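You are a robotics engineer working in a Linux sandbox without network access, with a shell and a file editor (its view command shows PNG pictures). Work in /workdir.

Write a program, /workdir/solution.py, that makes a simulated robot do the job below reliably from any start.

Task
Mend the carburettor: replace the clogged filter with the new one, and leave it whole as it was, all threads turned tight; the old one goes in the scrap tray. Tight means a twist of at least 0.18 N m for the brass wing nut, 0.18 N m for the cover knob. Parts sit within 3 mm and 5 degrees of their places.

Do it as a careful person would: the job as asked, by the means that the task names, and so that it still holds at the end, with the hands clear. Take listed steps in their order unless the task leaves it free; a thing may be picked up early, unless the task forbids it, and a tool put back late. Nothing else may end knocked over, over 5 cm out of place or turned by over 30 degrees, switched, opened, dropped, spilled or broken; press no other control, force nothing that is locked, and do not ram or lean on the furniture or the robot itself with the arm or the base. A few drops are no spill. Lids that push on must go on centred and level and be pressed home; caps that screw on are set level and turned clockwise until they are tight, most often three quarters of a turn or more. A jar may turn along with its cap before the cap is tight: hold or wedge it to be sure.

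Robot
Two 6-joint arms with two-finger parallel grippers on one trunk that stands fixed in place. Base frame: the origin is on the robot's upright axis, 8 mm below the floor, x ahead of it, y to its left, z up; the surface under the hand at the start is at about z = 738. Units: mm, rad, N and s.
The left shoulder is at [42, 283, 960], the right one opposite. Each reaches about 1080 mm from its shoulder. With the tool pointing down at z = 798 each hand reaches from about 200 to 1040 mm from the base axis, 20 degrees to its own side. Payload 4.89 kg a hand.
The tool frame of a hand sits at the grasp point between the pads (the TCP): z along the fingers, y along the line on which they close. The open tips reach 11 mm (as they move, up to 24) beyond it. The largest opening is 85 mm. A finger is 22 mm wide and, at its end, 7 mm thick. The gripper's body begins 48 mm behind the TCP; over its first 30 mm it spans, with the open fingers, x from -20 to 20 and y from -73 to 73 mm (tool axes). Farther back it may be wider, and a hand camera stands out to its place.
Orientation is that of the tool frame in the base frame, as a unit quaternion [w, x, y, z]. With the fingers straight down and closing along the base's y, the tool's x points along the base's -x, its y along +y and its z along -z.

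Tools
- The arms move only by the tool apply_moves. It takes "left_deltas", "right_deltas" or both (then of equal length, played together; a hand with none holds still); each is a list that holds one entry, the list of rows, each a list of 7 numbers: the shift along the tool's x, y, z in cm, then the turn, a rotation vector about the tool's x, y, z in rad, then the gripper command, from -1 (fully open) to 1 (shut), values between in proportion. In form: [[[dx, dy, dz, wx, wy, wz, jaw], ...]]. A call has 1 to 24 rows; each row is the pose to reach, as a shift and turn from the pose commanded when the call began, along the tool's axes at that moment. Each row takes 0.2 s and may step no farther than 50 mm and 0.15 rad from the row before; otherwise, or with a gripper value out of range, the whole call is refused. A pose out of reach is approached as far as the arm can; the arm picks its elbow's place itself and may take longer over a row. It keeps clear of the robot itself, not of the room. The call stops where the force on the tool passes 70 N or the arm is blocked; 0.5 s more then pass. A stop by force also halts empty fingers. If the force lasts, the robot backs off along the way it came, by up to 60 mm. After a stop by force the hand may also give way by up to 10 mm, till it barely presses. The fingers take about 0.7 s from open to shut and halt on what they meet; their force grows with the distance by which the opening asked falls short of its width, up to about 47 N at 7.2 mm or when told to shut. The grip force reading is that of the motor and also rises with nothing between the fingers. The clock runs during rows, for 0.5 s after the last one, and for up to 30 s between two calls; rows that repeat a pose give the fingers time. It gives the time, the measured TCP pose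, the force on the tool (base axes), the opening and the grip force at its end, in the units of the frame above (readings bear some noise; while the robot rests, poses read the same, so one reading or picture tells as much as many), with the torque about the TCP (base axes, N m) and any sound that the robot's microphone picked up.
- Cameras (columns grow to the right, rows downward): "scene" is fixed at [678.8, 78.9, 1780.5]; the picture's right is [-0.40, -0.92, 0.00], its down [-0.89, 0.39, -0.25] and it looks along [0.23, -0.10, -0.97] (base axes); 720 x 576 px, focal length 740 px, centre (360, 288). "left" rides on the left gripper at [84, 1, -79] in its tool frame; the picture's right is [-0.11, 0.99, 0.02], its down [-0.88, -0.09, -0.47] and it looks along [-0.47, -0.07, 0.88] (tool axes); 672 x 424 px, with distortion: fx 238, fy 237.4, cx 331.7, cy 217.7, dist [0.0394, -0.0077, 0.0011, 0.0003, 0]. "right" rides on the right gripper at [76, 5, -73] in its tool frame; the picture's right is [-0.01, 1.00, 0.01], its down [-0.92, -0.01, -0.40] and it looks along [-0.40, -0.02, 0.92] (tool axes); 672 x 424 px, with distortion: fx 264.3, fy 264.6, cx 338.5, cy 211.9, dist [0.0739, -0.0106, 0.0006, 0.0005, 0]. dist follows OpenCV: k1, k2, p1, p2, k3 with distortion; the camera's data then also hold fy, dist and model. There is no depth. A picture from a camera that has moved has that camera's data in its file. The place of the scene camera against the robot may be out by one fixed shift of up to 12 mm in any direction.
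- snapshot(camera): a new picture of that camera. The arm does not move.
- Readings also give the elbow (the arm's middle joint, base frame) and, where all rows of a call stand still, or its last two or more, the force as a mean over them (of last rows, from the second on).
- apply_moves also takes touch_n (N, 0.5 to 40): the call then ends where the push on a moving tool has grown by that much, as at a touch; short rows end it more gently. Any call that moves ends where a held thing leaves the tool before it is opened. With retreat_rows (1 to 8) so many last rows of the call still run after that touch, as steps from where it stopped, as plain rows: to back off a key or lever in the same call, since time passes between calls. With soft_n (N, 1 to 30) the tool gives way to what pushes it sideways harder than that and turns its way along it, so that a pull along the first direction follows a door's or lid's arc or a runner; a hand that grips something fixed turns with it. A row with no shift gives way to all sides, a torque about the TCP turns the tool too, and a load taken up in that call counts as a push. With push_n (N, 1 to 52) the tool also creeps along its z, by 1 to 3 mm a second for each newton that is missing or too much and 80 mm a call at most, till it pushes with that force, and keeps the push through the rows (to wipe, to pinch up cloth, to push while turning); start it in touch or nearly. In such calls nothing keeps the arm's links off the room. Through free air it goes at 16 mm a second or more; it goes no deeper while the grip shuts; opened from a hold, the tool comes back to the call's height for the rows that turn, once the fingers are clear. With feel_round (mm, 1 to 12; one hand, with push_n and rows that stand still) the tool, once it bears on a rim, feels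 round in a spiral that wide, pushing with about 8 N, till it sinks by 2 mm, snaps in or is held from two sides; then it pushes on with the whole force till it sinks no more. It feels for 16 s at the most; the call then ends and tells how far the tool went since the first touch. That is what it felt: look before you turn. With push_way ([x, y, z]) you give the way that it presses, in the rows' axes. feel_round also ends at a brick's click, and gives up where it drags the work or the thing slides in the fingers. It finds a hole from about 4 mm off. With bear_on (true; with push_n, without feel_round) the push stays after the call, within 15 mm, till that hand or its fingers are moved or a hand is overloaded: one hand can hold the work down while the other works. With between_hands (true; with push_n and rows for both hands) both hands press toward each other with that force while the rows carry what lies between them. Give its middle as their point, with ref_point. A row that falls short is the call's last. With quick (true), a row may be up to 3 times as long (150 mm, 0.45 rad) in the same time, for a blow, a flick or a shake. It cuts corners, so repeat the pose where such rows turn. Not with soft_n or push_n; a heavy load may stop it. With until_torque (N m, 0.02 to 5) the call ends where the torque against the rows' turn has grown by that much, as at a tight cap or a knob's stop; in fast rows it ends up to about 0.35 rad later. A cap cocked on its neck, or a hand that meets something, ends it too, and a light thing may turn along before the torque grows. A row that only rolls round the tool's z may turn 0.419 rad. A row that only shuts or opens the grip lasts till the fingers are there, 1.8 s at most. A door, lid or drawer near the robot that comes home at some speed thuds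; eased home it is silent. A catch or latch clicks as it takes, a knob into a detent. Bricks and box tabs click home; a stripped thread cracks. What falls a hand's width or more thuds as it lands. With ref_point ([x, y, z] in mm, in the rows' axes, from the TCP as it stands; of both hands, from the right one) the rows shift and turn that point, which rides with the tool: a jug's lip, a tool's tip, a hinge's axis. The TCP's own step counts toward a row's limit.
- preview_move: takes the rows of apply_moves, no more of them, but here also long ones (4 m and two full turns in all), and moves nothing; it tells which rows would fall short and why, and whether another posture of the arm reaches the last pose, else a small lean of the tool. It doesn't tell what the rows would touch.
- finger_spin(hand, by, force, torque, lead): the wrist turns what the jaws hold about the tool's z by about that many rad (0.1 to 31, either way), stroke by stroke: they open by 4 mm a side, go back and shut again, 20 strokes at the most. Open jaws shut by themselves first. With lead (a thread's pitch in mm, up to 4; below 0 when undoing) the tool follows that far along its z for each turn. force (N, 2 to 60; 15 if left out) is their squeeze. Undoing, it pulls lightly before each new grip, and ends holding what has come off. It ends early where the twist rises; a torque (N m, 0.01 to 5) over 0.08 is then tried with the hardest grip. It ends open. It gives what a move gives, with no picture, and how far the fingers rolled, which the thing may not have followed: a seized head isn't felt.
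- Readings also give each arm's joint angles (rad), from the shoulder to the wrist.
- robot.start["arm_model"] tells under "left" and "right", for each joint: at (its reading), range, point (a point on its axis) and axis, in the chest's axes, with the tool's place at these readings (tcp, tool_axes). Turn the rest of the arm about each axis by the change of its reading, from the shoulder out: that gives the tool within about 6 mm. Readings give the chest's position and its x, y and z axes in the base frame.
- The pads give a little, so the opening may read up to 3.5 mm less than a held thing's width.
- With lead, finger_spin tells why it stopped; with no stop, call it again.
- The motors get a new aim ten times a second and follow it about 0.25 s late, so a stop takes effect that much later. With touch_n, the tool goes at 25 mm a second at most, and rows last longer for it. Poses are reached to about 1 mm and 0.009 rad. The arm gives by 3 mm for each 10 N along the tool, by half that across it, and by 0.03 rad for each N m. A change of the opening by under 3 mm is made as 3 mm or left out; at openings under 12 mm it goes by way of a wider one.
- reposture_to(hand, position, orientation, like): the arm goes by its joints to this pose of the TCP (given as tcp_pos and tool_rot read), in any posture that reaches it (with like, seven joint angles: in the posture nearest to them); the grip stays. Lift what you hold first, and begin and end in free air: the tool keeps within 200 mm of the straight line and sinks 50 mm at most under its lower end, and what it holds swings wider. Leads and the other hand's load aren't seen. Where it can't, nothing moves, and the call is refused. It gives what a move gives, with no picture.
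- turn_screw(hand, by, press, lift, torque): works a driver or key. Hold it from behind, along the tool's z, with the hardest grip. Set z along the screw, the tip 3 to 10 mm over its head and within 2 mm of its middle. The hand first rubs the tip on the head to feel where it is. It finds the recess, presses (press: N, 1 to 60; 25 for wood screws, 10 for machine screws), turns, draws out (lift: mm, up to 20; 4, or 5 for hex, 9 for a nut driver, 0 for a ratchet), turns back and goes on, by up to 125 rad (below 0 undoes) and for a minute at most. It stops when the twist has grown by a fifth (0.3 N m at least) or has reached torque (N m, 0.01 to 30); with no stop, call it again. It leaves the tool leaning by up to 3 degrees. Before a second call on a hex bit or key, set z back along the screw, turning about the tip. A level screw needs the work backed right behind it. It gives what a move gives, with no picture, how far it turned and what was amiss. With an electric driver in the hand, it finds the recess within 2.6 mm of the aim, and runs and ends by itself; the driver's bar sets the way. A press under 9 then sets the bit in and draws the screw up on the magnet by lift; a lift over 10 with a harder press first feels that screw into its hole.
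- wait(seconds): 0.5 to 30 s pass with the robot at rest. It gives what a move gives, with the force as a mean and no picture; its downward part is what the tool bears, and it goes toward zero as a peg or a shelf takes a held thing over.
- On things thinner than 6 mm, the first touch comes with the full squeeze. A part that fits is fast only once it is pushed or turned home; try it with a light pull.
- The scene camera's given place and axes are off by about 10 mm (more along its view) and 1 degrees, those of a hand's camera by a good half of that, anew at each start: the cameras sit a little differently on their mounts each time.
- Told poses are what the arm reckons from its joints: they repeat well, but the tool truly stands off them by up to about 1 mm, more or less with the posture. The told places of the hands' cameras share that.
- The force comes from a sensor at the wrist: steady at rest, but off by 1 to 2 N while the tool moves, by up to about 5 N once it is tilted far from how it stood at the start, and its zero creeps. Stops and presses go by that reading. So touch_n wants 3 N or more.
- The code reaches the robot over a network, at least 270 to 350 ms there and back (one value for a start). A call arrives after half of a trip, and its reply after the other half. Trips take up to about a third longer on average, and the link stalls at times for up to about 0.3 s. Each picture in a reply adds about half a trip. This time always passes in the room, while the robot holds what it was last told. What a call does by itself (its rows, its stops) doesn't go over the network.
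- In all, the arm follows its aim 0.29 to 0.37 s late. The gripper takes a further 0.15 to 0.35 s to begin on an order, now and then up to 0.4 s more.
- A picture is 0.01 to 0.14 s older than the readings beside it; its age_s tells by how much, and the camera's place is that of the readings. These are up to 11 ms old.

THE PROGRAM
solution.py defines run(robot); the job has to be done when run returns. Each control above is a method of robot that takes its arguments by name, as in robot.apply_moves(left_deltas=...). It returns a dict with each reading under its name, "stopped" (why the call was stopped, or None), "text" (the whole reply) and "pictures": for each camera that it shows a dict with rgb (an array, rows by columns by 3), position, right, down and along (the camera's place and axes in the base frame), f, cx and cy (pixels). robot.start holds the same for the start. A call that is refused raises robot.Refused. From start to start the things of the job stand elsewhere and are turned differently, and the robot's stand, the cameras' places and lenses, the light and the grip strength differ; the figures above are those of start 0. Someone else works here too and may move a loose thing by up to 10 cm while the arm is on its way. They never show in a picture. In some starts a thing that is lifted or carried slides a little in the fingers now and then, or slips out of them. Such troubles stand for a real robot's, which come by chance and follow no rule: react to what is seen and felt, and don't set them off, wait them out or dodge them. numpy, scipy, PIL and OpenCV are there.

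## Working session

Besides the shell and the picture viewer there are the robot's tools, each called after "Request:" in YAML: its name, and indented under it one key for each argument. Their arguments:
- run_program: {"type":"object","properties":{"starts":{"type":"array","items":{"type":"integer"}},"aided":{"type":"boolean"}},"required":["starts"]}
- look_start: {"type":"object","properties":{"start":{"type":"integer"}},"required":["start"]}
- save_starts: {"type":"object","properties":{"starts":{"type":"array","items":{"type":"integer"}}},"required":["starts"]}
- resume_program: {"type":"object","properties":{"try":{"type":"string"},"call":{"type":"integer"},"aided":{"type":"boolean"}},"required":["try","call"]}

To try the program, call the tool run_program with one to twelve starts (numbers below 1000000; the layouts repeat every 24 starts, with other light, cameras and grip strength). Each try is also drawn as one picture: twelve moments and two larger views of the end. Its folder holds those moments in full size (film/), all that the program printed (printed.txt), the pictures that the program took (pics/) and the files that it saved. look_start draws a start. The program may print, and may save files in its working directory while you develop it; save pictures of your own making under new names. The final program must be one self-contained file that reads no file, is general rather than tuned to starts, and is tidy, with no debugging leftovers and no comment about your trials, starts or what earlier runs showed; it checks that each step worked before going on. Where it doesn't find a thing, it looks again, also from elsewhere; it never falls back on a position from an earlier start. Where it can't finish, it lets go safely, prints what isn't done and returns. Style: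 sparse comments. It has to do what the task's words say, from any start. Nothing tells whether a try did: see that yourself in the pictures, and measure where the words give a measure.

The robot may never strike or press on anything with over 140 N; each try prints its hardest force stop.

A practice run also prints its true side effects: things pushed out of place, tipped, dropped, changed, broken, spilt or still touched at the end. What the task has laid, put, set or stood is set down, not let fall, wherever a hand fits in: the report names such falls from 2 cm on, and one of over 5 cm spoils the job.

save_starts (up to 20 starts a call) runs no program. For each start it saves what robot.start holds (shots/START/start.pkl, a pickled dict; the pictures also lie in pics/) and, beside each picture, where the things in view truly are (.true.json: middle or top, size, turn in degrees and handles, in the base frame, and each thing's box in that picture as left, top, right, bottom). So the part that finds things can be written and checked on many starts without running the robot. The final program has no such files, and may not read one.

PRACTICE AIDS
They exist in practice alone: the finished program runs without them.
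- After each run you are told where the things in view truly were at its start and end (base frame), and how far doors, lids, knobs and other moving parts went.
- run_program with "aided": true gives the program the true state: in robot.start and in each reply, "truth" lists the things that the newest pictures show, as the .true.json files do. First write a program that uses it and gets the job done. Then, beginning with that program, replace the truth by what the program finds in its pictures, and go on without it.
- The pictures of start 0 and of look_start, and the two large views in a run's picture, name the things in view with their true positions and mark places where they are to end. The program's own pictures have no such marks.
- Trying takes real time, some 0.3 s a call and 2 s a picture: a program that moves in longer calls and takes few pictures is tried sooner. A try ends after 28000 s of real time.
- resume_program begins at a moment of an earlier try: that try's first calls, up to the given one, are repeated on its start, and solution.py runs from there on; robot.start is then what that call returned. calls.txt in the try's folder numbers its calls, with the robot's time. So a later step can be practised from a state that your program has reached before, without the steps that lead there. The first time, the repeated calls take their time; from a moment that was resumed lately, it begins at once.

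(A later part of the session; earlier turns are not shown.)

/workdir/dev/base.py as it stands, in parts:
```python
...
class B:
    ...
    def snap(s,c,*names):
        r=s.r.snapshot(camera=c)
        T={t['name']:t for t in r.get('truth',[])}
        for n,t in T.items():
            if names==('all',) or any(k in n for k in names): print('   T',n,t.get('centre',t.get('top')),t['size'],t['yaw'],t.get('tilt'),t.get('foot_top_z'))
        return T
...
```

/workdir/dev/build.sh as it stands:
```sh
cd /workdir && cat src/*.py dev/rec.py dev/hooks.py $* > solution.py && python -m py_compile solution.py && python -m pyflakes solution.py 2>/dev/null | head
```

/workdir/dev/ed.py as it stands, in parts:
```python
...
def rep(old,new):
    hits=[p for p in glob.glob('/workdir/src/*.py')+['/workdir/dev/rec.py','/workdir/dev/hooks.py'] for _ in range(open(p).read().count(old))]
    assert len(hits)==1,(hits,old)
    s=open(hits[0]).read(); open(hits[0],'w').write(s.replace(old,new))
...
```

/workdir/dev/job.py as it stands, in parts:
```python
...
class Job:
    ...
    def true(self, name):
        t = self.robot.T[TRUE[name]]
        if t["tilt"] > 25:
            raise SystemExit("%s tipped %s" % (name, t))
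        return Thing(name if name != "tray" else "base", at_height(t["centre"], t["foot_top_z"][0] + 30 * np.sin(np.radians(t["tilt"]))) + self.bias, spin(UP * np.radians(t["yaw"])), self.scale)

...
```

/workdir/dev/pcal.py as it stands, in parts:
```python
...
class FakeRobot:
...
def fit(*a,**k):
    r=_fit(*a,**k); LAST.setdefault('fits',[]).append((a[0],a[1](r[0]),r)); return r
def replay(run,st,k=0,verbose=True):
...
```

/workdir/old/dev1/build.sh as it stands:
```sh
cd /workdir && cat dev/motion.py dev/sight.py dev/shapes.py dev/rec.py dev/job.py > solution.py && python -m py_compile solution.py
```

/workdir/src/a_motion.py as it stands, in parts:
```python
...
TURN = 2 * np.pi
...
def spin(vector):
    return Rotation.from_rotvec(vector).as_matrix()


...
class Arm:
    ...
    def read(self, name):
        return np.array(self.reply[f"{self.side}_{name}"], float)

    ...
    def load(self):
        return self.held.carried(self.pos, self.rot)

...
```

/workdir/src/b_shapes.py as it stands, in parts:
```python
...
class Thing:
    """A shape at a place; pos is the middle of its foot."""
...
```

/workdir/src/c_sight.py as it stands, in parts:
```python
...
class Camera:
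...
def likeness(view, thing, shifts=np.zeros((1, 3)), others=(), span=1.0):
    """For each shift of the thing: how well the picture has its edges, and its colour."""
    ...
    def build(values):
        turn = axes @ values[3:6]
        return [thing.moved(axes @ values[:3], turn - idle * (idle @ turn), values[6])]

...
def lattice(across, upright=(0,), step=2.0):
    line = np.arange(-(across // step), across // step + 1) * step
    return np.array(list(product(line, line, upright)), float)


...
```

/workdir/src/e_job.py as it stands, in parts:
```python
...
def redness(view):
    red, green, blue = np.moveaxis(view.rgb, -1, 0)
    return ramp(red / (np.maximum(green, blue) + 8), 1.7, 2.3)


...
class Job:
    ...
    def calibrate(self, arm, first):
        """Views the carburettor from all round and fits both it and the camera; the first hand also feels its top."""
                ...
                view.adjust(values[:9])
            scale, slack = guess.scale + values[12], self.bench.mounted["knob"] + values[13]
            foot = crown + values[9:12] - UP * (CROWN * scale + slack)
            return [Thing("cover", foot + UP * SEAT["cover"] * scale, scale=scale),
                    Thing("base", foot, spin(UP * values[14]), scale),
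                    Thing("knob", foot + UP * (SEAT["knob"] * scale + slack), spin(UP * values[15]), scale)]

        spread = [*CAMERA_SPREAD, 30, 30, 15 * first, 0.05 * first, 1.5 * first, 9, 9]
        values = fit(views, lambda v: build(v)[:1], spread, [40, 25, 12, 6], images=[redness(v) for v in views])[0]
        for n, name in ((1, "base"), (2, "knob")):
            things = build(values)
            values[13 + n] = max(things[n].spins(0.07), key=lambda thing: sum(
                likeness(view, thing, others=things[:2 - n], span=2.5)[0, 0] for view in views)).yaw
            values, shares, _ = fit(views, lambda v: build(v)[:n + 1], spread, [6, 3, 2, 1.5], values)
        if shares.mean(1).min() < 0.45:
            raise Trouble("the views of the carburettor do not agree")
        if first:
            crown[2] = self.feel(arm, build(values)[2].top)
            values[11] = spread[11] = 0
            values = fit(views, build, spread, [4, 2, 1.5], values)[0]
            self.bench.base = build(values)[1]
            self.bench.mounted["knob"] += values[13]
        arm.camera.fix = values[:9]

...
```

View /tmp/a.png

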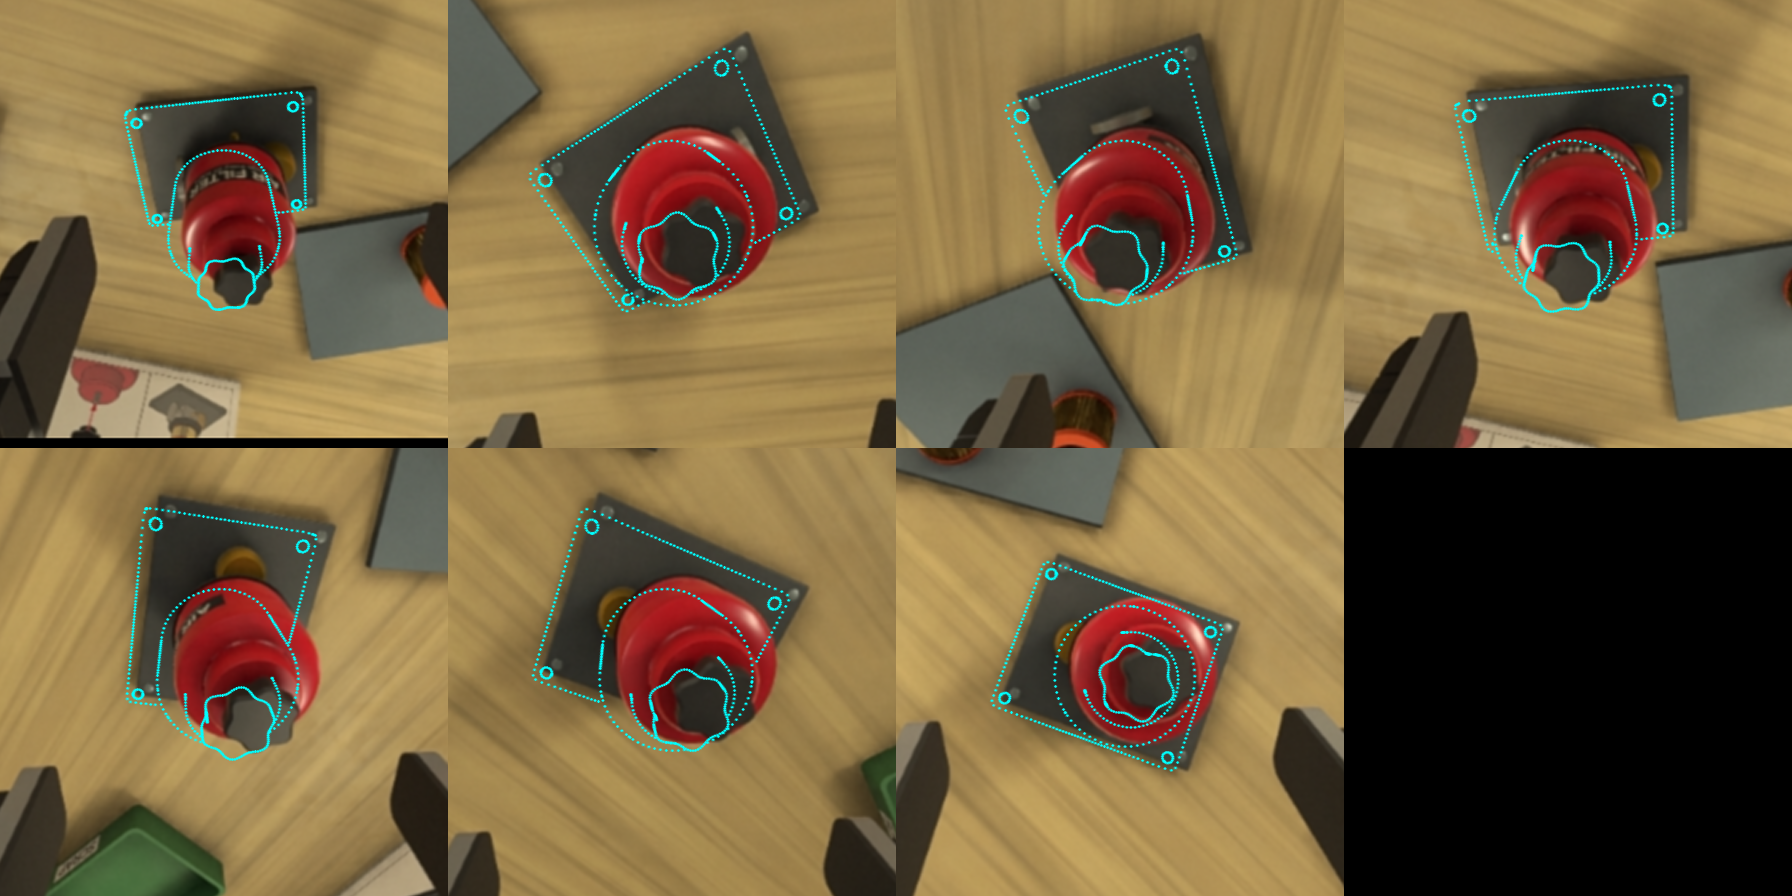

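```bash
cd /workdir && cat dev/ed.py; cp -r src old/src_030; cat > dev/pstress.py <<'EOF'
exec(open('/workdir/dev/pcal.py').read())
rng=np.random.default_rng(int(sys.argv[1])); N=int(sys.argv[2]); bad=0; tot=0
for st in range(200,212):
    t=[x for x in json.load(open('shots/%d/pics/000_scene.true.json'%st))['things'] if x['name']=='mower carburettor']
    if not t: continue
    t=t[0]
    for n in range(N):
        r=FakeRobot('030',st); r.k=3; j=Job(r); j.travel=lambda *a,**k:None; j.feel=lambda arm,p:p[2]; LAST.clear()
        arm=[a for a in j.arms if a.side==r.P[3][1]][0]
        dp,dr=rng.normal(0,4,3),rng.normal(0,0.008,3); snap=r.snapshot
        def snapshot(camera):
            x=snap(camera); p=x['pictures'][camera]; ax=np.array([p[a] for a in ('right','down','along')])
            p['position']=p['position']+dp@ax; p['right'],p['down'],p['along']=spin(dr)@ax; return x
        r.snapshot=snapshot
        a=rng.uniform(0,TURN); d=rng.uniform(15,45)
        j.bench.base=Thing('base',[t['centre'][0]+d*np.cos(a),t['centre'][1]+d*np.sin(a),735])
        t0=time.time()
        try: j.calibrate(arm,True); res='ok'
        except Trouble as e: res='FAIL'; bad+=1
        tot+=1
        v,sh,c=LAST['fits'][-1][2]
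        print(st,res,'%.0f'%d,dp.round(1),(j.bench.base.pos-[*t['centre'][:2],t['foot_top_z'][0]]).round(1),'%.3f'%j.bench.base.scale,sh.mean(1).min().round(2),'%.1fs'%(time.time()-t0),flush=True)
print(bad,tot)
EOF
python dev/pstress.py 0 2 | tail -30
```

```text
import glob
def rep(old,new):
    hits=[p for p in glob.glob('/workdir/src/*.py')+['/workdir/dev/rec.py','/workdir/dev/hooks.py'] for _ in range(open(p).read().count(old))]
    assert len(hits)==1,(hits,old)
    s=open(hits[0]).read(); open(hits[0],'w').write(s.replace(old,new))
def swap(start,end,new):
    hits=[p for p in glob.glob('/workdir/src/*.py') if start in open(p).read()]
    assert len(hits)==1,(hits,start)
    s=open(hits[0]).read(); a=s.index(start); b=s.index(end,a+1); open(hits[0],'w').write(s[:a]+new+s[b:])
200 FAIL 37 [ 0.5 -0.5  2.6] [-28.9 -22.9  -4. ] 1.000 0.07 3.2s
200 ok 20 [-2.8 -5.1 -2.5] [ 0.7 -0.3  0.6] 1.008 0.84 3.4s
201 FAIL 34 [-2.2 -1.3  1.6] [-16.5 -30.2  13. ] 1.000 0.07 3.2s
201 ok 27 [ 3.6  0.4 -3. ] [ 0.4  1.1 -1.2] 0.964 0.84 3.5s
202 ok 26 [-0.6  2.2  0.9] [0.7 0.9 1.3] 0.931 0.7 3.6s
202 FAIL 34 [-5.   6.1  5.4] [ 4.8 33.3 -1. ] 1.000 0.1 3.3s
203 ok 20 [7.2 5.3 1.4] [ 0.1 -0.2  1.2] 0.917 0.79 3.4s
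203 FAIL 32 [ 1.7  2.8 -4.7] [27.3 17.5  7. ] 1.000 0.12 3.0s
204 FAIL 43 [ 1.3 -1.   6.3] [-29.5 -31.    1. ] 1.000 0.1 3.1s
204 ok 30 [ 4.  -2.5  7.3] [-0.2 -0.2 -0.1] 1.046 0.78 3.4s
205 FAIL 37 [ 0.8 -2.5 -1.5] [27.7 24.4  0. ] 1.000 0.08 3.1s
205 FAIL 44 [-3.   6.8 -1.1] [26.2 35.5  0. ] 1.000 0.08 3.2s
206 ok 31 [ 0.6 -2.3 -5.4] [-0.7  0.5 -1.4] 0.981 0.83 3.4s
206 ok 15 [ 3.5 -5.1 -2.9] [-0.7  0.5 -1.3] 0.981 0.83 3.5s
207 ok 28 [-0.3  0.8  2.8] [ 0.4  0.5 -0.9] 1.018 0.82 3.3s
207 ok 24 [3.2 3.4 0.3] [ 0.4  0.5 -1. ] 1.018 0.82 3.3s
208 ok 34 [ 1.  -2.3 -4.1] [-0.3 -0.4 -2. ] 0.965 0.81 3.4s
208 FAIL 42 [4.2 5.6 4.6] [-35.2  23.4  12. ] 1.000 0.05 3.0s
209 ok 35 [ 1.5  1.3 -1.4] [ 0.1 -0.9 -2.1] 0.903 0.8 3.2s
209 ok 28 [ 0.3 -3.4 -2. ] [ 0.1 -0.9 -2.1] 0.903 0.8 3.1s
210 ok 30 [-9.6  2.1 -1.2] [ 0.5 -0.6 -0.4] 0.954 0.79 3.2s
210 FAIL 44 [-5.9  6.6  3.7] [-21.6 -38.1  11. ] 1.000 0.08 3.0s
211 ok 20 [-0.6 -5.9  4.1] [-0.4  0.1 -2. ] 0.957 0.84 3.3s
211 ok 18 [-0.8 -1.7  2.1] [-0.4  0.1 -2. ] 0.957 0.85 3.2s
9 24
```

```bash
cd /workdir && python - <<'EOF'
exec(open('dev/ed.py').read())
rep('''        values = fit(views, lambda v: build(v)[:1], spread, [40, 25, 12, 6], images=[redness(v) for v in views])[0]
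''','''        values, shifts = np.zeros(16), lattice(70, step=3.5)
        values[9:12] = shifts[sum(likeness(view, build(values)[0], shifts)[1] for view in views).argmax()]
        values = fit(views, lambda v: build(v)[:1], spread, [40, 25, 12, 6], values, images=[*map(redness, views)])[0]
''')
rep('''            values, shares, _ = fit(views, lambda v: build(v)[:n + 1], spread, [6, 3, 2, 1.5], values)
        if shares.mean(1).min() < 0.45:
''','''            values, shares, counts = fit(views, lambda v: build(v)[:n + 1], spread, [6, 3, 2, 1.5], values)
        full = counts.min(1) > 40
        if full.sum() < 2 or shares[full].mean(1).min() < 0.45:
''')
EOF
python dev/pstress.py 0 2 | tail -30 & python dev/pstress.py 1 3 > /tmp/s1.txt; wait; grep -c ok /tmp/s1.txt; grep FAIL /tmp/s1.txt; python - <<'EOF'
exec(open('/workdir/dev/pcal.py').read())
for st in (209,211):
    try: replay('030',st)
    except AssertionError as e: print('end',e); print(LAST['fits'][-1][2])
EOF
```

```text
200 ok 37 [ 0.5 -0.5  2.6] [ 0.7 -0.3  0.6] 1.008 0.84 3.7s
200 ok 20 [-2.8 -5.1 -2.5] [ 0.7 -0.3  0.6] 1.008 0.84 3.4s
201 ok 34 [-2.2 -1.3  1.6] [ 0.4  1.1 -1.2] 0.964 0.83 3.4s
201 ok 27 [ 3.6  0.4 -3. ] [ 0.4  1.1 -1.2] 0.964 0.83 3.5s
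202 ok 26 [-0.6  2.2  0.9] [0.7 0.9 1.2] 0.932 0.7 3.5s
202 ok 34 [-5.   6.1  5.4] [0.7 0.9 1.2] 0.931 0.7 3.5s
203 ok 20 [7.2 5.3 1.4] [ 0.1 -0.2  1.3] 0.916 0.78 3.6s
203 ok 32 [ 1.7  2.8 -4.7] [ 0.1 -0.2  1.2] 0.917 0.8 3.7s
204 ok 43 [ 1.3 -1.   6.3] [-0.2 -0.2 -0.1] 1.046 0.78 3.7s
204 ok 30 [ 4.  -2.5  7.3] [-0.2 -0.2 -0.1] 1.046 0.78 3.7s
205 ok 37 [ 0.8 -2.5 -1.5] [-0.1 -0.3 -0.5] 0.983 0.83 3.6s
205 ok 44 [-3.   6.8 -1.1] [-0.1 -0.3 -0.4] 0.983 0.81 3.7s
206 ok 31 [ 0.6 -2.3 -5.4] [-0.6  0.5 -1.5] 0.982 0.82 3.6s
206 ok 15 [ 3.5 -5.1 -2.9] [-0.7  0.5 -1.3] 0.981 0.83 3.5s
207 ok 28 [-0.3  0.8  2.8] [ 0.4  0.5 -0.9] 1.018 0.83 3.4s
207 ok 24 [3.2 3.4 0.3] [ 0.4  0.5 -0.9] 1.018 0.83 3.4s
208 ok 34 [ 1.  -2.3 -4.1] [-0.3 -0.4 -2. ] 0.965 0.82 3.4s
208 ok 42 [4.2 5.6 4.6] [-0.3 -0.4 -2.1] 0.965 0.81 3.5s
209 ok 35 [ 1.5  1.3 -1.4] [ 0.1 -0.9 -2.1] 0.903 0.8 3.5s
209 ok 28 [ 0.3 -3.4 -2. ] [ 0.1 -0.9 -1.9] 0.902 0.8 3.4s
210 ok 30 [-9.6  2.1 -1.2] [ 0.5 -0.6 -0.4] 0.954 0.79 3.4s
210 ok 44 [-5.9  6.6  3.7] [ 0.5 -0.6 -0.4] 0.954 0.8 3.4s
211 ok 20 [-0.6 -5.9  4.1] [-0.4  0.1 -2. ] 0.957 0.85 3.4s
211 ok 18 [-0.8 -1.7  2.1] [-0.4  0.1 -2. ] 0.957 0.84 3.5s
0 24
36
209 ok [909.1 230.1 723. ] 0.903
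   [ -0.68  -6.3   -4.43   0.     0.     0.     0.03   0.06  -0.    -0.04  -6.93 -29.46  -0.09   0.29   2.24   0.  ] 
       [0.27 0.35 0.31 0.27 0.26 0.29 0.36] [225 241 240 240 241 242 247]
   [  0.    -4.75  -2.04  -0.     0.     0.01   0.2    0.12  -0.     0.08  -6.95 -26.46  -0.1    0.27   2.22   0.14] 
       [0.62 0.74 0.71 0.62 0.65 0.69 0.71] [404 437 419 418 420 413 469]
   [-0.12 -5.09 -2.26 -0.    0.    0.01  0.14  0.12  0.    0.07 -6.9   0.   -0.1  -0.27  2.22  0.12] 
       [0.82 0.9  0.87 0.8  0.83 0.87 0.86] [444 465 430 438 451 428 521]
   [-0.13 -5.11 -2.12 -0.    0.    0.01  0.2   0.08  0.    0.07 -6.91  0.   -0.1  -0.3   2.22  0.13] 
       [0.83 0.89 0.88 0.81 0.83 0.88 0.85] [444 465 430 438 452 428 521]
   [ 1.5  -0.66 -6.2  -0.01  0.    0.    0.12  0.4  -0.    1.05  0.61  0.    0.    0.    2.24  0.  ] 
       [0.41 0.   0.35 0.41 0.24 0.   0.22] [222   0 166 222 221   0 240]
   [ 1.42 -0.83 -4.49 -0.    0.    0.01  0.18  1.54 -0.    0.78  0.91  0.    0.    0.    2.22  0.07] 
       [0.67 0.48 0.63 0.68 0.61 0.41 0.67] [435  73 329 435 412  59 461]
   [ 1.44 -0.57 -4.01 -0.01  0.    0.01  0.21  0.97 -0.    0.72  0.95  0.    0.    0.    2.22  0.12] 
       [0.81 0.29 0.82 0.86 0.75 0.28 0.83] [465  73 321 465 446  59 503]
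end (41, 'right', 'left')
(array([ -8.71,   4.65,   6.34,   0.  ,   0.  ,   0.  ,   0.43,   0.46,   0.  ,  28.62, -10.9 ,   0.  ,  -0.04,  -0.16,   1.88,   0.83]), array([[0.77, 0.92, 0.94],
       [0.8 , 1.  , 0.84],
       [0.69, 0.95, 0.94],
       [0.73, 0.89, 0.89],
       [0.77, 0.94, 0.96],
       [0.78, 0.98, 0.88],
       [0.72, 0.96, 0.95]]), array([[131, 211, 116],
       [162, 206, 126],
       [156, 168, 112],
       [137, 195, 128],
       [135, 178, 112],
       [152, 168, 128],
       [170, 227, 112]]))
```

```bash
cd /workdir && cat src/d_bench.py; sed -n 318,330p src/e_job.py
```

```text
# The bench

STUD, CROWN = 146.0, 153.6
SEAT = {"old filter": 51.85, "new filter": 51.85, "plate": 103.6, "nut": 111.8, "cover": 51.85, "knob": 135.0}
TALL = ("old filter", "new filter", "cover")
TWISTS = np.linspace(-2.7, 2.7, 13)
LEANS = np.array([-0.65, -0.5, -0.35, -0.2, 0, 0.2, 0.35, 0.45, 0.55, 0.65, 0.75, 0.85, 0.95, 1.1])

# Height and width where the pads go, least height of the fingertips, most tilt, and the axis to close along.
Hold = namedtuple("Hold", "height width floor tilt axis", defaults=[4, None])
HOLDS = {
    "old filter": [Hold(40, 60, 28), Hold(26, 52, 0, axis=2)],
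    "new filter": [Hold(40, 60, 28), Hold(26, 52, 0, axis=2)],
    "plate": [Hold(3, 60, 1.5)],
    "nut": [Hold(6, 16.4, 3, axis=1), Hold(12.5, 35, 1, axis=0)],
    "cover": [Hold(76, 47.6, 67.7, tilt=2.2), Hold(30, 79, 2)],
    "knob": [Hold(12.5, 33, 3.5)],
}
Grasp = namedtuple("Grasp", "cost pos yaw lean width")


def gape(width):
    return np.clip(width + 18, 44, 85)


def righted(thing, yaw, lean):
    """The lean at which a part that is held at this yaw and lean would stand upright."""
    along, across, _ = thing.rot[:, 2] @ tool_frame(yaw)
    if thing.tilt < 0.06 or abs(across) > 0.9:
        return lean
    return 0.2 + wrap(lean + np.arctan2(along, thing.rot[2, 2]) - 0.2)


def grasp_point(thing, hold, yaw, lean, ground):
    """The TCP that sets the pads on the hold: by their middle, or near the ground by their lowest corner."""
    def corner(angle):
        return tool_frame(yaw, angle) @ [-11 * np.sign(angle), 0, 9]

    height = hold.height * thing.scale
    if thing.tilt < 0.4 or thing.name in TALL:
        height = max(height, hold.floor * thing.scale - corner(min(righted(thing, yaw, lean), LEANS[-1]))[2])
    pad = thing.pos + thing.rot[:, 2] * height
    pad += corner(lean) * max(ground + 1.2 - pad[2] - corner(lean)[2], 0) / corner(lean)[2]
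    return pad - tool_frame(yaw, lean)[:, 2] * (tip_length(hold.width * thing.scale) - 9)


class Bench:
    """Where everything is, and where a hand fits."""

    def __init__(self):
        self.base = Thing("base", AHEAD)
        self.mounted = dict.fromkeys(("old filter", "plate", "nut", "cover", "knob"), 0.0)  # height over its seat
        self.loose = {}
        self.blocked = []  # grasps at which the hand met something
        self.room = self.tray = np.zeros(GRID.shape[:2])  # distance of each cell from the border

    @property
    def scale(self):
        return self.base.scale

    @property
    def table(self):
        return self.base.pos[2]

    @property
    def body(self):
        return Thing("body", self.base.pos, scale=self.scale)

    def level(self, height):
        return self.base.pos + UP * height * self.scale

    def seated(self, name):
        return Thing(name, self.level(SEAT[name]) + UP * self.mounted.get(name, 0), scale=self.scale)

    def where(self, name):
        return self.loose.get(name) or self.seated(name)

    def forget(self, name):
        self.mounted.pop(name, None)
        self.loose.pop(name, None)

    def note(self, thing):
        self.forget(thing.name)
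        if apart(thing.pos, self.base.pos) < (16 if thing.name in TALL else 5) and thing.tilt < 0.3:
            self.mounted[thing.name] = max(thing.pos[2] - self.level(SEAT[thing.name])[2], -1)
        else:
            self.loose[thing.name] = thing.levelled()

    def stack(self, without=None):
        return [self.body, *(self.seated(name) for name in self.mounted if name != without)]

    def obstacles(self, without=None, point=np.zeros(3)):
        """What a hand has to keep clear of; at a point on the stud, that is not the carburettor."""
        rim = GRID[(self.tray > 0) & (self.tray < 7)] + UP * (self.table + 28)
        things = [thing for thing in (self.base, *self.stack(), *self.loose.values()) if thing.name != without
                  and max(apart(point, self.base.pos), apart(thing.pos, self.base.pos)) > 16]
        return cKDTree(np.vstack([rim, *(thing.cloud for thing in things)]))

    def map_room(self, views):
        bare = ndimage.binary_closing(plan_view(views, "wood", self.table) > 0.4, iterations=2)
        self.room = ndimage.distance_transform_edt(bare) * CELL

    def green(self, views):
        return np.minimum(*(plan_view(views, "tray", self.table + z) for z in (0, 28)))

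    def map_tray(self, views):
        green = self.green(views)
        labels = ndimage.label(ndimage.binary_opening(green > 0.45))[0]
        sizes = np.bincount(labels[green > 0.6], minlength=2)[1:]
        if sizes.max() * CELL ** 2 < 3000:
            raise Trouble("the scrap tray is not in sight")
        hull = cv2.convexHull(np.argwhere(labels.T == sizes.argmax() + 1).astype(np.int32))
        self.tray = ndimage.distance_transform_edt(cv2.fillConvexPoly(np.zeros_like(labels), hull, 1)) * CELL

    def tray_moved(self, view):
        green = (self.green([view]) > 0.6) & (apart(GRID, view.eye) < 250)
        inside = ndimage.binary_dilation(self.tray > 0, iterations=4)
        return np.sum(green & inside) < 100 or np.sum(green & ~inside) > 80

    def tray_place(self, arm):
        good = self.tray > min(45, self.tray.max() - 3)
        cost = 2 * np.maximum(apart(GRID, arm.base) - 985, 0) - ndimage.gaussian_filter(self.tray, 5)
        return at_height(GRID[good][cost[good].argmin()], self.table + 4)

    def parking(self, arms, space=90):
        """A bare place near the carburettor that both arms reach, with this much space round it if it can be had."""
        stretch = np.max([apart(GRID, arm.base) for arm in arms], 0)
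        free = np.min([apart(GRID, self.base.pos) - 85,
                       *(apart(GRID, thing.middle) - thing.radius for thing in self.loose.values())], 0)
        cost = apart(GRID, self.base.pos) + np.maximum(stretch, 870) - np.minimum(self.room, 130)
        cost -= 4 * np.minimum(free, space) + 20 * np.min([self.room - 75, free - 90, 915 - stretch], 0, initial=0)
        return at_height(GRID.reshape(-1, 3)[cost.argmin()], self.table)

    def fits(self, arm, obstacles, pos, yaw, lean, opening):
        """Whether hand and forearm can stand at this pose."""
        if not arm.reaches(pos, yaw, lean):
            return False
        rot, shape = tool_frame(yaw, lean), hand_points(opening)
        balls, radii = arm.bulk(pos, rot)
        if np.any(np.minimum(obstacles.query(balls)[0], balls[:, 2] - self.table) < radii):
            return False
        hand = pos + 1.5 * UP + shape @ rot.T
        clear = obstacles.query(hand, distance_upper_bound=20)[0] > np.interp(shape[:, 2], (-70, 10), (16, 2.5))
        return clear.all() and hand[:, 2].min() > self.table

    def way_out(self, arm, thing, goal):
        """How shut fingertips draw a part into the open: from where, to where, yaw and lean."""
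        obstacles, top = self.obstacles(thing.name), at_height(thing.middle, thing.cloud[:, 2].max())

        def cost(way):
            free = obstacles.query(thing.middle + np.outer((0.2, 0.5, 1), way))[0]
            return apart(top + way, goal) / 4 - np.minimum(free, 70).sum()

        ways = sorted((spin(UP * angle) @ [60, 0, 0] for angle in np.arange(0, TURN, 0.4)), key=cost)
        for way, lean, twist in product(ways[:4], (0, 0.5, 0.9), sorted(TWISTS, key=abs)):
            yaw = arm.heading(top) + twist
            pos = top - tool_frame(yaw, lean) @ [-11 * np.sign(lean), 0, tip_length(0)]
            if all(self.fits(arm, obstacles, place, yaw, lean, 0) for place in np.linspace(pos, pos + way, 3) + 2 * UP):
                return pos, pos + way, yaw, lean
        return None

    def steadying(self, arm):
        """How shut fingers get onto the base plate from the side: a place to start from, the place, yaw and lean."""
        obstacles = self.obstacles("base")
        corners = self.base.outward([(x * i, y * j, 12.4) for x, y in ((66, 38), (54, 51))
                                     for i, j in product((-1, 1), repeat=2)])
        corners = sorted(corners, key=lambda point: apart(point, arm.base))[:4]
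        for lean, twist, point in product((0.95, 0.75), (2.7, 2.3, -2.7, 1.9, -2.3), corners):
            yaw = arm.heading(point) + arm.sign * twist
            rot = tool_frame(yaw, lean)
            pos = point - rot @ [-11, 0, tip_length(0)]
            way = np.linspace(pos - 150 * rot[:, 2] + 40 * UP, pos + 10 * UP, 6)
            inward = unit(rot[:2, 2]) @ unit(self.base.pos[:2] - point[:2]) > 0.7
            if inward and all(self.fits(arm, obstacles, place, yaw, lean, 0) for place in way):
                return way[0], pos, yaw, lean
        return None

    def delivery(self, arm, obstacles, held, goal, twist, lean, width):
        """The tool's position and yaw that stand the held part on the goal, if there are any."""
        foot = held.carried(0, tool_frame(0, lean)).ground
        foot[2] = np.clip(np.min(hand_points(width) @ tool_frame(0, lean)[2]), foot[2] - 10, foot[2])
        for turn in sorted([twist, *TWISTS], key=lambda t: abs(t - twist)):
            yaw = arm.heading(goal) + turn
            pos = goal - spin(UP * yaw) @ foot
            over = pos + UP * max(0, self.table + 40 - goal[2])
            if arm.reaches(over, yaw, lean) and self.fits(arm, obstacles, pos, yaw, lean, gape(width)):
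                return pos, yaw
        return None

    def grasps(self, arm, thing):
        tall, upright, ground = thing.name in TALL, thing.tilt < 0.4, thing.ground
        heading = arm.heading(ground)
        for rank, hold in enumerate(HOLDS[thing.name][:1 if upright else None]):
            line = np.cross(UP, thing.rot[:, 2]) if hold.axis is None else thing.rot[:, hold.axis]
            if thing.tilt > hold.tilt or abs(line[2]) > 0.6:
                continue
            across = wrap(np.arctan2(-line[0], line[1]) - heading + np.array([0, np.pi]))
            for twist, lean in product(TWISTS if np.linalg.norm(line) < 0.39 else across, LEANS):
                yaw = heading + twist
                if upright:
                    askew = abs(thing.rot[:, 2] @ tool_frame(yaw)[:, 1])
                    cost = 3 * abs(lean - 0.35 * tall) + 0.1 * abs(twist - 2.7 * arm.sign * tall) + 15 * askew
                else:
                    end = righted(thing, yaw, lean)
                    left = thing.tilt if hold.axis == 2 else abs(end - np.clip(end, LEANS[0], LEANS[-1]))
                    cost = 10 * left + abs(lean + 0.2) + rank
                pos = grasp_point(thing, hold, yaw, lean, ground[2])
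                cost += 20 * sum(apart(pos, tried.pos) < 20 and abs(wrap(yaw - tried.yaw)) < 0.3
                                 for tried in self.blocked)
                yield Grasp(cost, pos, yaw, lean, hold.width * self.scale)

    def grasp(self, arm, thing, goal=None):
        """The handiest way for the arm to take the part and bring it to the goal, if there is one."""
        here = self.obstacles(thing.name, thing.pos)
        there = None if goal is None else self.obstacles(thing.name, goal)
        by_stud = thing.name in self.mounted or goal is not None
        for grasp in sorted(self.grasps(arm, thing), key=lambda g: g.cost):
            _, pos, yaw, lean, width = grasp
            # The stud has to pass the palm, and the flat parts need level fingertips.
            if by_stud and (abs(lean) < 0.3 if thing.name in TALL else lean):
                continue
            if self.fits(arm, here, pos, yaw, lean, gape(width)):
                held = thing.gripped(pos, tool_frame(yaw, lean))
                if goal is None or self.delivery(arm, there, held, goal, 2.7 * arm.sign, lean, width):
                    return grasp
        return None
        before, thing = thing, self.locate(arm, name)
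        if apart(before.middle, thing.middle) > 4:
            raise Trouble(f"the {name} has moved")
        return thing

    def take(self, arm, thing):
        self.confirmed = None
        if not -4 < arm.grip(arm.squeeze) - arm.width < (2 if thing.tilt < 0.06 else 9):
            raise Trouble(f"the fingers did not close on the {thing.name}")
        held = thing.gripped(arm.pos, arm.rot)
        axis = held.rot[:, 2]
        arm.held = held.moved([0, -held.middle[1], 0], np.cross(axis, axis * [1, 0, 1]))
        self.bench.loose.pop(thing.name, None)
```

```bash
cd /workdir && sh dev/build.sh && wc -l solution.py && cat dev/sum.py dev/story.py
```

```text
1574 solution.py
import sys,glob,re,pickle,numpy as np
for d in sorted(glob.glob('/workdir/runs/%s_*'%sys.argv[1]),key=lambda d:int(d.split('start')[-1])):
    L=open(d+'/log.txt').read().split('\n'); T={}; out=[]; first={}; tw=[]; on=False; step=''; ev=[]
    def off(n):
        c=T['mower carburettor']; t=T[n]; return '%s(%d,%d,t%d,z%d)'%(n.split()[-1][:3],t[0]-c[0],t[1]-c[1],t[4],round(t[5]-c[5]-{'filter':51.85,'plate':103.6,'nut':111.8,'cover':51.85,'knob':135}[n.split()[-1]]*(c[6]-c[5])/146))
    N={'new filter':'new filter','plate':'filter end plate','nut':'brass wing nut','cover':'air filter cover','knob':'cover knob'}
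    for l in L:
        m=re.match(r'      T (.*?) (\[.*)',l)
        if m: T[m[1]]=[int(x) for x in re.findall(r'-?\d+',m[2])]; first.setdefault(m[1],T[m[1]])
        if l.startswith('> put_back(cover') and T and not out: out=[off(N[n]) for n in('new filter','plate','nut')]
        if re.match('>+ tighten',l): on=True; tw.append([])
        if l.startswith('= tighten'): on=False
        m=re.search(r'M \[.*?, .*?, (.*?)\]',l)
        if on and m: tw[-1].append(float(m[1]))
    if T and out:
        out+=[off(N[n]) for n in('cover','knob')]; c,f=T['mower carburettor'],first['mower carburettor']
        out.append('carb(%d,%d,y%d) covyaw %d'%(c[0]-f[0],c[1]-f[1],c[3]-f[3],(T[N['cover']][3]-c[3]+180)%360-180))
    print(d.split('/')[-1],*out,'tw',[(len(t),sorted(t)[-2],max(t)) for t in tw],'holds',sum(l.startswith('= steadying') for l in L),'low',sum(l.startswith('= lower') for l in L),'tr',sum(l.startswith('TROUBLE') for l in L))
import sys,re
TRUE = {"old filter": "clogged filter", "new filter": "new filter", "plate": "filter end plate", "nut": "brass wing nut", "cover": "air filter cover", "knob": "cover knob"}
run=sys.argv[1]; lim=int(sys.argv[2])
for a in sys.argv[3:]:
    s,name=a.split(':'); name=name.replace('_',' '); T=None; shown=None; out=[]; on=False
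    for i,l in enumerate(open(f'/workdir/runs/{run}_start{s}/log.txt'),1):
        l=re.sub(' +',' ',l.strip())
        if l.startswith('T '+TRUE[name]): T=l[len(TRUE[name])+3:]
        m=re.search(r'\(shot (\d+)',l)
        if m: shot=m[1]
        if l.startswith('TROUBLE') and name in l: on=True
        if on and name in l and l.startswith(('TROUBLE','= examine','= pick')):
            l=re.sub(r" in \[.*'(\w+)\(.*",r' @\1',l).replace('TROUBLE Trouble','!!').replace(name+' ','')
            l=re.sub(r'(\d\d+|\d(?=\.\d?[ \]]))\.\d*',r'\1',l)
            out.append('%d s%s %s %s'%(i,shot,l,'  TRUE '+T if T!=shown else '')); shown=T
    print('==',a); print('\n'.join(out[:lim]))
```

Request:
run_program:
  starts: [209,211,212,213,214,215,216,217,218,219,220,221]
  aided: true

```text
start 209: the program ran to its end; ended at 964 s after 470 calls; force stops 0; side effects: none; picture: runs/032_start209/film.png
truly, at the start (base frame, mm): mower carburettor middle [909.0, 231.0, 791.0], turned -53.0 degrees; new filter middle [790.0, 398.0, 749.0], turned -140.0 degrees; air filter cover middle [909.0, 231.0, 809.0], turned -53.0 degrees; cover knob middle [909.0, 231.0, 855.0], turned -53.0 degrees; scrap tray top [1016.0, -29.0, 729.0], turned -110.0 degrees
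truly, at the end (base frame, mm): mower carburettor middle [910.0, 232.0, 791.0], turned -53.0 degrees; air filter cover middle [910.0, 231.0, 809.0], turned -53.0 degrees; cover knob middle [910.0, 232.0, 855.0], turned 49.0 degrees; clogged filter middle [989.0, -47.0, 752.0], turned -68.0 degrees; scrap tray top [1016.0, -30.0, 729.0], turned -110.0 degrees
The filter is changed, both threads are tight, and the old filter is in the scrap tray.

start 211: the program ran to its end; ended at 975 s after 478 calls; force stops 0; side effects: none; picture: runs/032_start211/film.png
truly, at the start (base frame, mm): mower carburettor middle [815.0, -95.0, 790.0], turned -72.0 degrees; new filter middle [873.0, 117.0, 755.0], turned 168.0 degrees; air filter cover middle [815.0, -95.0, 810.0], turned -72.0 degrees; cover knob middle [815.0, -95.0, 858.0], turned -72.0 degrees; scrap tray top [859.0, -389.0, 725.0], turned -110.0 degrees; scrap tray middle [859.0, -389.0, 735.0], turned -110.0 degrees
truly, at the end (base frame, mm): mower carburettor middle [814.0, -97.0, 790.0], turned -74.0 degrees; new filter middle [814.0, -97.0, 795.0], turned 151.0 degrees; filter end plate middle [814.0, -98.0, 823.0], turned -69.0 degrees; air filter cover middle [814.0, -97.0, 810.0], turned -73.0 degrees; brass wing nut middle [814.0, -97.0, 835.0], turned 165.0 degrees; cover knob middle [814.0, -97.0, 858.0], turned 130.0 degrees; clogged filter middle [865.0, -396.0, 749.0], turned -89.0 degrees; scrap tray top [859.0, -389.0, 725.0], turned -110.0 degrees
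The filter is changed, both threads are tight, and the old filter is in the scrap tray.

start 212: the program ran to its end; ended at 1935 s after 1008 calls; force stops 0; side effects: none; picture: runs/032_start212/film.png
truly, at the start (base frame, mm): mower carburettor middle [861.0, -9.0, 792.0], turned -110.0 degrees; new filter middle [879.0, 200.0, 755.0], turned -42.0 degrees; air filter cover middle [861.0, -9.0, 812.0], turned -110.0 degrees; cover knob middle [861.0, -9.0, 864.0], turned -132.0 degrees; scrap tray top [910.0, -268.0, 725.0], turned -127.0 degrees; scrap tray middle [910.0, -268.0, 734.0], turned -127.0 degrees
truly, at the end (base frame, mm): mower carburettor middle [861.0, -9.0, 792.0], turned -110.0 degrees; new filter middle [861.0, -8.0, 797.0], turned -55.0 degrees; filter end plate middle [704.0, -227.0, 750.0], turned -162.0 degrees; air filter cover middle [683.0, -56.0, 762.0], turned -109.0 degrees; brass wing nut middle [729.0, 149.0, 729.0], turned 120.0 degrees; cover knob middle [687.0, 52.0, 730.0], turned -65.0 degrees; clogged filter middle [937.0, -288.0, 750.0], turned -128.0 degrees; scrap tray top [910.0, -268.0, 725.0], turned -127.0 degrees
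Trouble: the plate slipped out of the fingers
Trouble: the old filter slipped out of the fingers
Trouble: the plate slipped out of the fingers
Trouble: the plate is not to be found
Trouble: the plate is not to be found
Trouble: the plate is not to be found
Trouble: the plate is not to be found
Trouble: the plate is not to be found
Trouble: the plate is not to be found
Trouble: the plate is not to be found
Trouble: the plate is not to be found
Not done: put back plate
Not done: put back nut
Not done: put back cover
Not done: put back knob

start 213: the program ran to its end; ended at 1014 s after 510 calls; force stops 0; side effects: none; picture: runs/032_start213/film.png
truly, at the start (base frame, mm): mower carburettor middle [865.0, 68.0, 806.0], turned -111.0 degrees; new filter middle [842.0, 363.0, 766.0], turned 164.0 degrees; air filter cover middle [865.0, 68.0, 826.0], turned -111.0 degrees; cover knob middle [865.0, 68.0, 876.0], turned -111.0 degrees; scrap tray top [893.0, -168.0, 738.0], turned -105.0 degrees
truly, at the end (base frame, mm): mower carburettor middle [865.0, 68.0, 806.0], turned -111.0 degrees; air filter cover middle [865.0, 68.0, 826.0], turned -112.0 degrees; cover knob middle [865.0, 68.0, 876.0], turned -17.0 degrees; clogged filter middle [895.0, -168.0, 763.0], turned -125.0 degrees; scrap tray top [893.0, -168.0, 738.0], turned -105.0 degrees
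The filter is changed, both threads are tight, and the old filter is in the scrap tray.

start 214: the program ran to its end; ended at 1288 s after 634 calls; force stops 0; side effects: none; picture: runs/032_start214/film.png
truly, at the start (base frame, mm): mower carburettor middle [882.0, 230.0, 799.0], turned -105.0 degrees; new filter middle [945.0, 466.0, 765.0], turned 163.0 degrees; air filter cover middle [882.0, 230.0, 818.0], turned -105.0 degrees; cover knob middle [882.0, 230.0, 866.0], turned 172.0 degrees; scrap tray top [1012.0, 13.0, 736.0], turned -94.0 degrees
truly, at the end (base frame, mm): mower carburettor middle [881.0, 231.0, 799.0], turned -104.0 degrees; air filter cover middle [881.0, 230.0, 818.0], turned -96.0 degrees; cover knob middle [881.0, 231.0, 865.0], turned 65.0 degrees; clogged filter middle [999.0, 48.0, 760.0], turned -113.0 degrees; scrap tray top [1012.0, 13.0, 736.0], turned -94.0 degrees
Trouble: the cover slipped out of the fingers
Trouble: the plate is not where it was
The filter is changed, both threads are tight, and the old filter is in the scrap tray.

start 215: the program ran to its end; ended at 1052 s after 514 calls; force stops 0; side effects: none; picture: runs/032_start215/film.png
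truly, at the start (base frame, mm): mower carburettor middle [870.0, 160.0, 787.0], turned -50.0 degrees; new filter middle [973.0, 351.0, 753.0], turned 128.0 degrees; air filter cover middle [870.0, 160.0, 805.0], turned -50.0 degrees; cover knob middle [870.0, 160.0, 853.0], turned 23.0 degrees; scrap tray top [1012.0, -96.0, 725.0], turned -83.0 degrees
truly, at the end (base frame, mm): mower carburettor middle [871.0, 161.0, 787.0], turned -50.0 degrees; air filter cover middle [871.0, 161.0, 805.0], turned -51.0 degrees; cover knob middle [871.0, 161.0, 851.0], turned 138.0 degrees; clogged filter middle [997.0, -113.0, 748.0], turned -68.0 degrees; scrap tray top [1012.0, -96.0, 725.0], turned -83.0 degrees
Trouble: the cover slipped out of the fingers
Trouble: the nut is not where it was
The filter is changed, both threads are tight, and the old filter is in the scrap tray.

start 216: the program ran to its end; ended at 952 s after 470 calls; force stops 0; side effects: none; picture: runs/032_start216/film.png
truly, at the start (base frame, mm): mower carburettor middle [858.0, 23.0, 811.0], turned -107.0 degrees; new filter middle [864.0, 320.0, 773.0], turned -8.0 degrees; air filter cover middle [858.0, 23.0, 832.0], turned -107.0 degrees; cover knob middle [858.0, 23.0, 883.0], turned -107.0 degrees; scrap tray top [1010.0, -253.0, 742.0], turned -66.0 degrees
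truly, at the end (base frame, mm): mower carburettor middle [860.0, 21.0, 811.0], turned -108.0 degrees; air filter cover middle [860.0, 21.0, 832.0], turned -108.0 degrees; cover knob middle [860.0, 21.0, 883.0], turned 171.0 degrees; clogged filter middle [1013.0, -252.0, 768.0], turned -125.0 degrees; scrap tray top [1010.0, -253.0, 742.0], turned -66.0 degrees
The filter is changed, both threads are tight, and the old filter is in the scrap tray.

start 217: the program ran to its end; ended at 1128 s after 539 calls; force stops 0; side effects: none; picture: runs/032_start217/film.png
truly, at the start (base frame, mm): mower carburettor middle [837.0, 161.0, 804.0], turned -61.0 degrees; new filter middle [755.0, 332.0, 761.0], turned -115.0 degrees; air filter cover middle [837.0, 161.0, 822.0], turned -61.0 degrees; cover knob middle [837.0, 161.0, 869.0], turned -61.0 degrees; scrap tray top [922.0, -103.0, 741.0], turned -71.0 degrees
truly, at the end (base frame, mm): mower carburettor middle [837.0, 161.0, 804.0], turned -61.0 degrees; air filter cover middle [837.0, 160.0, 822.0], turned -56.0 degrees; cover knob middle [837.0, 161.0, 869.0], turned 126.0 degrees; clogged filter middle [921.0, -98.0, 765.0], turned -67.0 degrees; scrap tray top [922.0, -103.0, 741.0], turned -71.0 degrees
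Trouble: the plate is not where it was
The filter is changed, both threads are tight, and the old filter is in the scrap tray.

start 218: the program ran to its end; ended at 911 s after 451 calls; force stops 0; side effects: none; picture: runs/032_start218/film.png
truly, at the start (base frame, mm): mower carburettor middle [864.0, 39.0, 795.0], turned -62.0 degrees; new filter middle [767.0, 289.0, 751.0], turned 83.0 degrees; air filter cover middle [864.0, 39.0, 814.0], turned -62.0 degrees; cover knob middle [864.0, 39.0, 862.0], turned -62.0 degrees; scrap tray top [914.0, -271.0, 731.0], turned -91.0 degrees; scrap tray middle [914.0, -271.0, 742.0], turned -91.0 degrees
truly, at the end (base frame, mm): mower carburettor middle [865.0, 39.0, 795.0], turned -62.0 degrees; air filter cover middle [865.0, 40.0, 814.0], turned -62.0 degrees; cover knob middle [865.0, 39.0, 862.0], turned 78.0 degrees; clogged filter middle [915.0, -279.0, 755.0], turned -83.0 degrees; scrap tray top [914.0, -271.0, 731.0], turned -91.0 degrees
The filter is changed, both threads are tight, and the old filter is in the scrap tray.

start 219: the program ran to its end; ended at 993 s after 483 calls; force stops 0; side effects: none; picture: runs/032_start219/film.png
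truly, at the start (base frame, mm): mower carburettor middle [781.0, -36.0, 808.0], turned -171.0 degrees; new filter middle [815.0, 154.0, 761.0], turned -98.0 degrees; air filter cover middle [781.0, -36.0, 828.0], turned -171.0 degrees; cover knob middle [781.0, -36.0, 880.0], turned 98.0 degrees; scrap tray top [967.0, -300.0, 739.0], turned -103.0 degrees; air cleaner board middle [973.0, 207.0, 739.0], turned -85.0 degrees
truly, at the end (base frame, mm): mower carburettor middle [781.0, -36.0, 808.0], turned -172.0 degrees; new filter middle [780.0, -37.0, 812.0], turned -108.0 degrees; filter end plate middle [781.0, -36.0, 842.0], turned -172.0 degrees; air filter cover middle [780.0, -36.0, 828.0], turned -172.0 degrees; brass wing nut middle [781.0, -36.0, 855.0], turned -155.0 degrees; cover knob middle [781.0, -36.0, 879.0], turned -73.0 degrees; clogged filter middle [969.0, -297.0, 765.0], turned 169.0 degrees; scrap tray top [967.0, -300.0, 739.0], turned -103.0 degrees
The filter is changed, both threads are tight, and the old filter is in the scrap tray.

start 220: the program ran to its end; ended at 912 s after 446 calls; force stops 0; side effects: none; picture: runs/032_start220/film.png
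truly, at the start (base frame, mm): mower carburettor middle [827.0, 28.0, 802.0], turned -108.0 degrees; new filter middle [885.0, 352.0, 769.0], turned 107.0 degrees; air filter cover middle [827.0, 28.0, 821.0], turned -108.0 degrees; cover knob middle [827.0, 28.0, 867.0], turned -108.0 degrees; scrap tray top [904.0, -209.0, 740.0], turned -103.0 degrees; scrap tray middle [904.0, -209.0, 751.0], turned -103.0 degrees; air cleaner board middle [917.0, 363.0, 741.0], turned -49.0 degrees
truly, at the end (base frame, mm): mower carburettor middle [827.0, 28.0, 802.0], turned -108.0 degrees; air filter cover middle [828.0, 28.0, 821.0], turned -117.0 degrees; cover knob middle [827.0, 28.0, 867.0], turned -86.0 degrees; clogged filter middle [906.0, -211.0, 764.0], turned -125.0 degrees; scrap tray top [904.0, -209.0, 740.0], turned -103.0 degrees
The filter is changed, both threads are tight, and the old filter is in the scrap tray.

start 221: the program ran to its end; ended at 1014 s after 515 calls; force stops 0; side effects: none; picture: runs/032_start221/film.png
truly, at the start (base frame, mm): mower carburettor middle [837.0, 135.0, 802.0], turned -93.0 degrees; new filter middle [844.0, 384.0, 761.0], turned -128.0 degrees; air filter cover middle [837.0, 135.0, 823.0], turned -93.0 degrees; cover knob middle [837.0, 135.0, 878.0], turned 78.0 degrees; scrap tray top [946.0, -122.0, 729.0], turned -127.0 degrees
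truly, at the end (base frame, mm): mower carburettor middle [837.0, 135.0, 802.0], turned -93.0 degrees; air filter cover middle [837.0, 135.0, 823.0], turned -93.0 degrees; cover knob middle [837.0, 135.0, 876.0], turned 30.0 degrees; clogged filter middle [948.0, -121.0, 756.0], turned -110.0 degrees; scrap tray top [946.0, -122.0, 729.0], turned -127.0 degrees
Trouble: the plate is not where it was
The filter is changed, both threads are tight, and the old filter is in the scrap tray.
```

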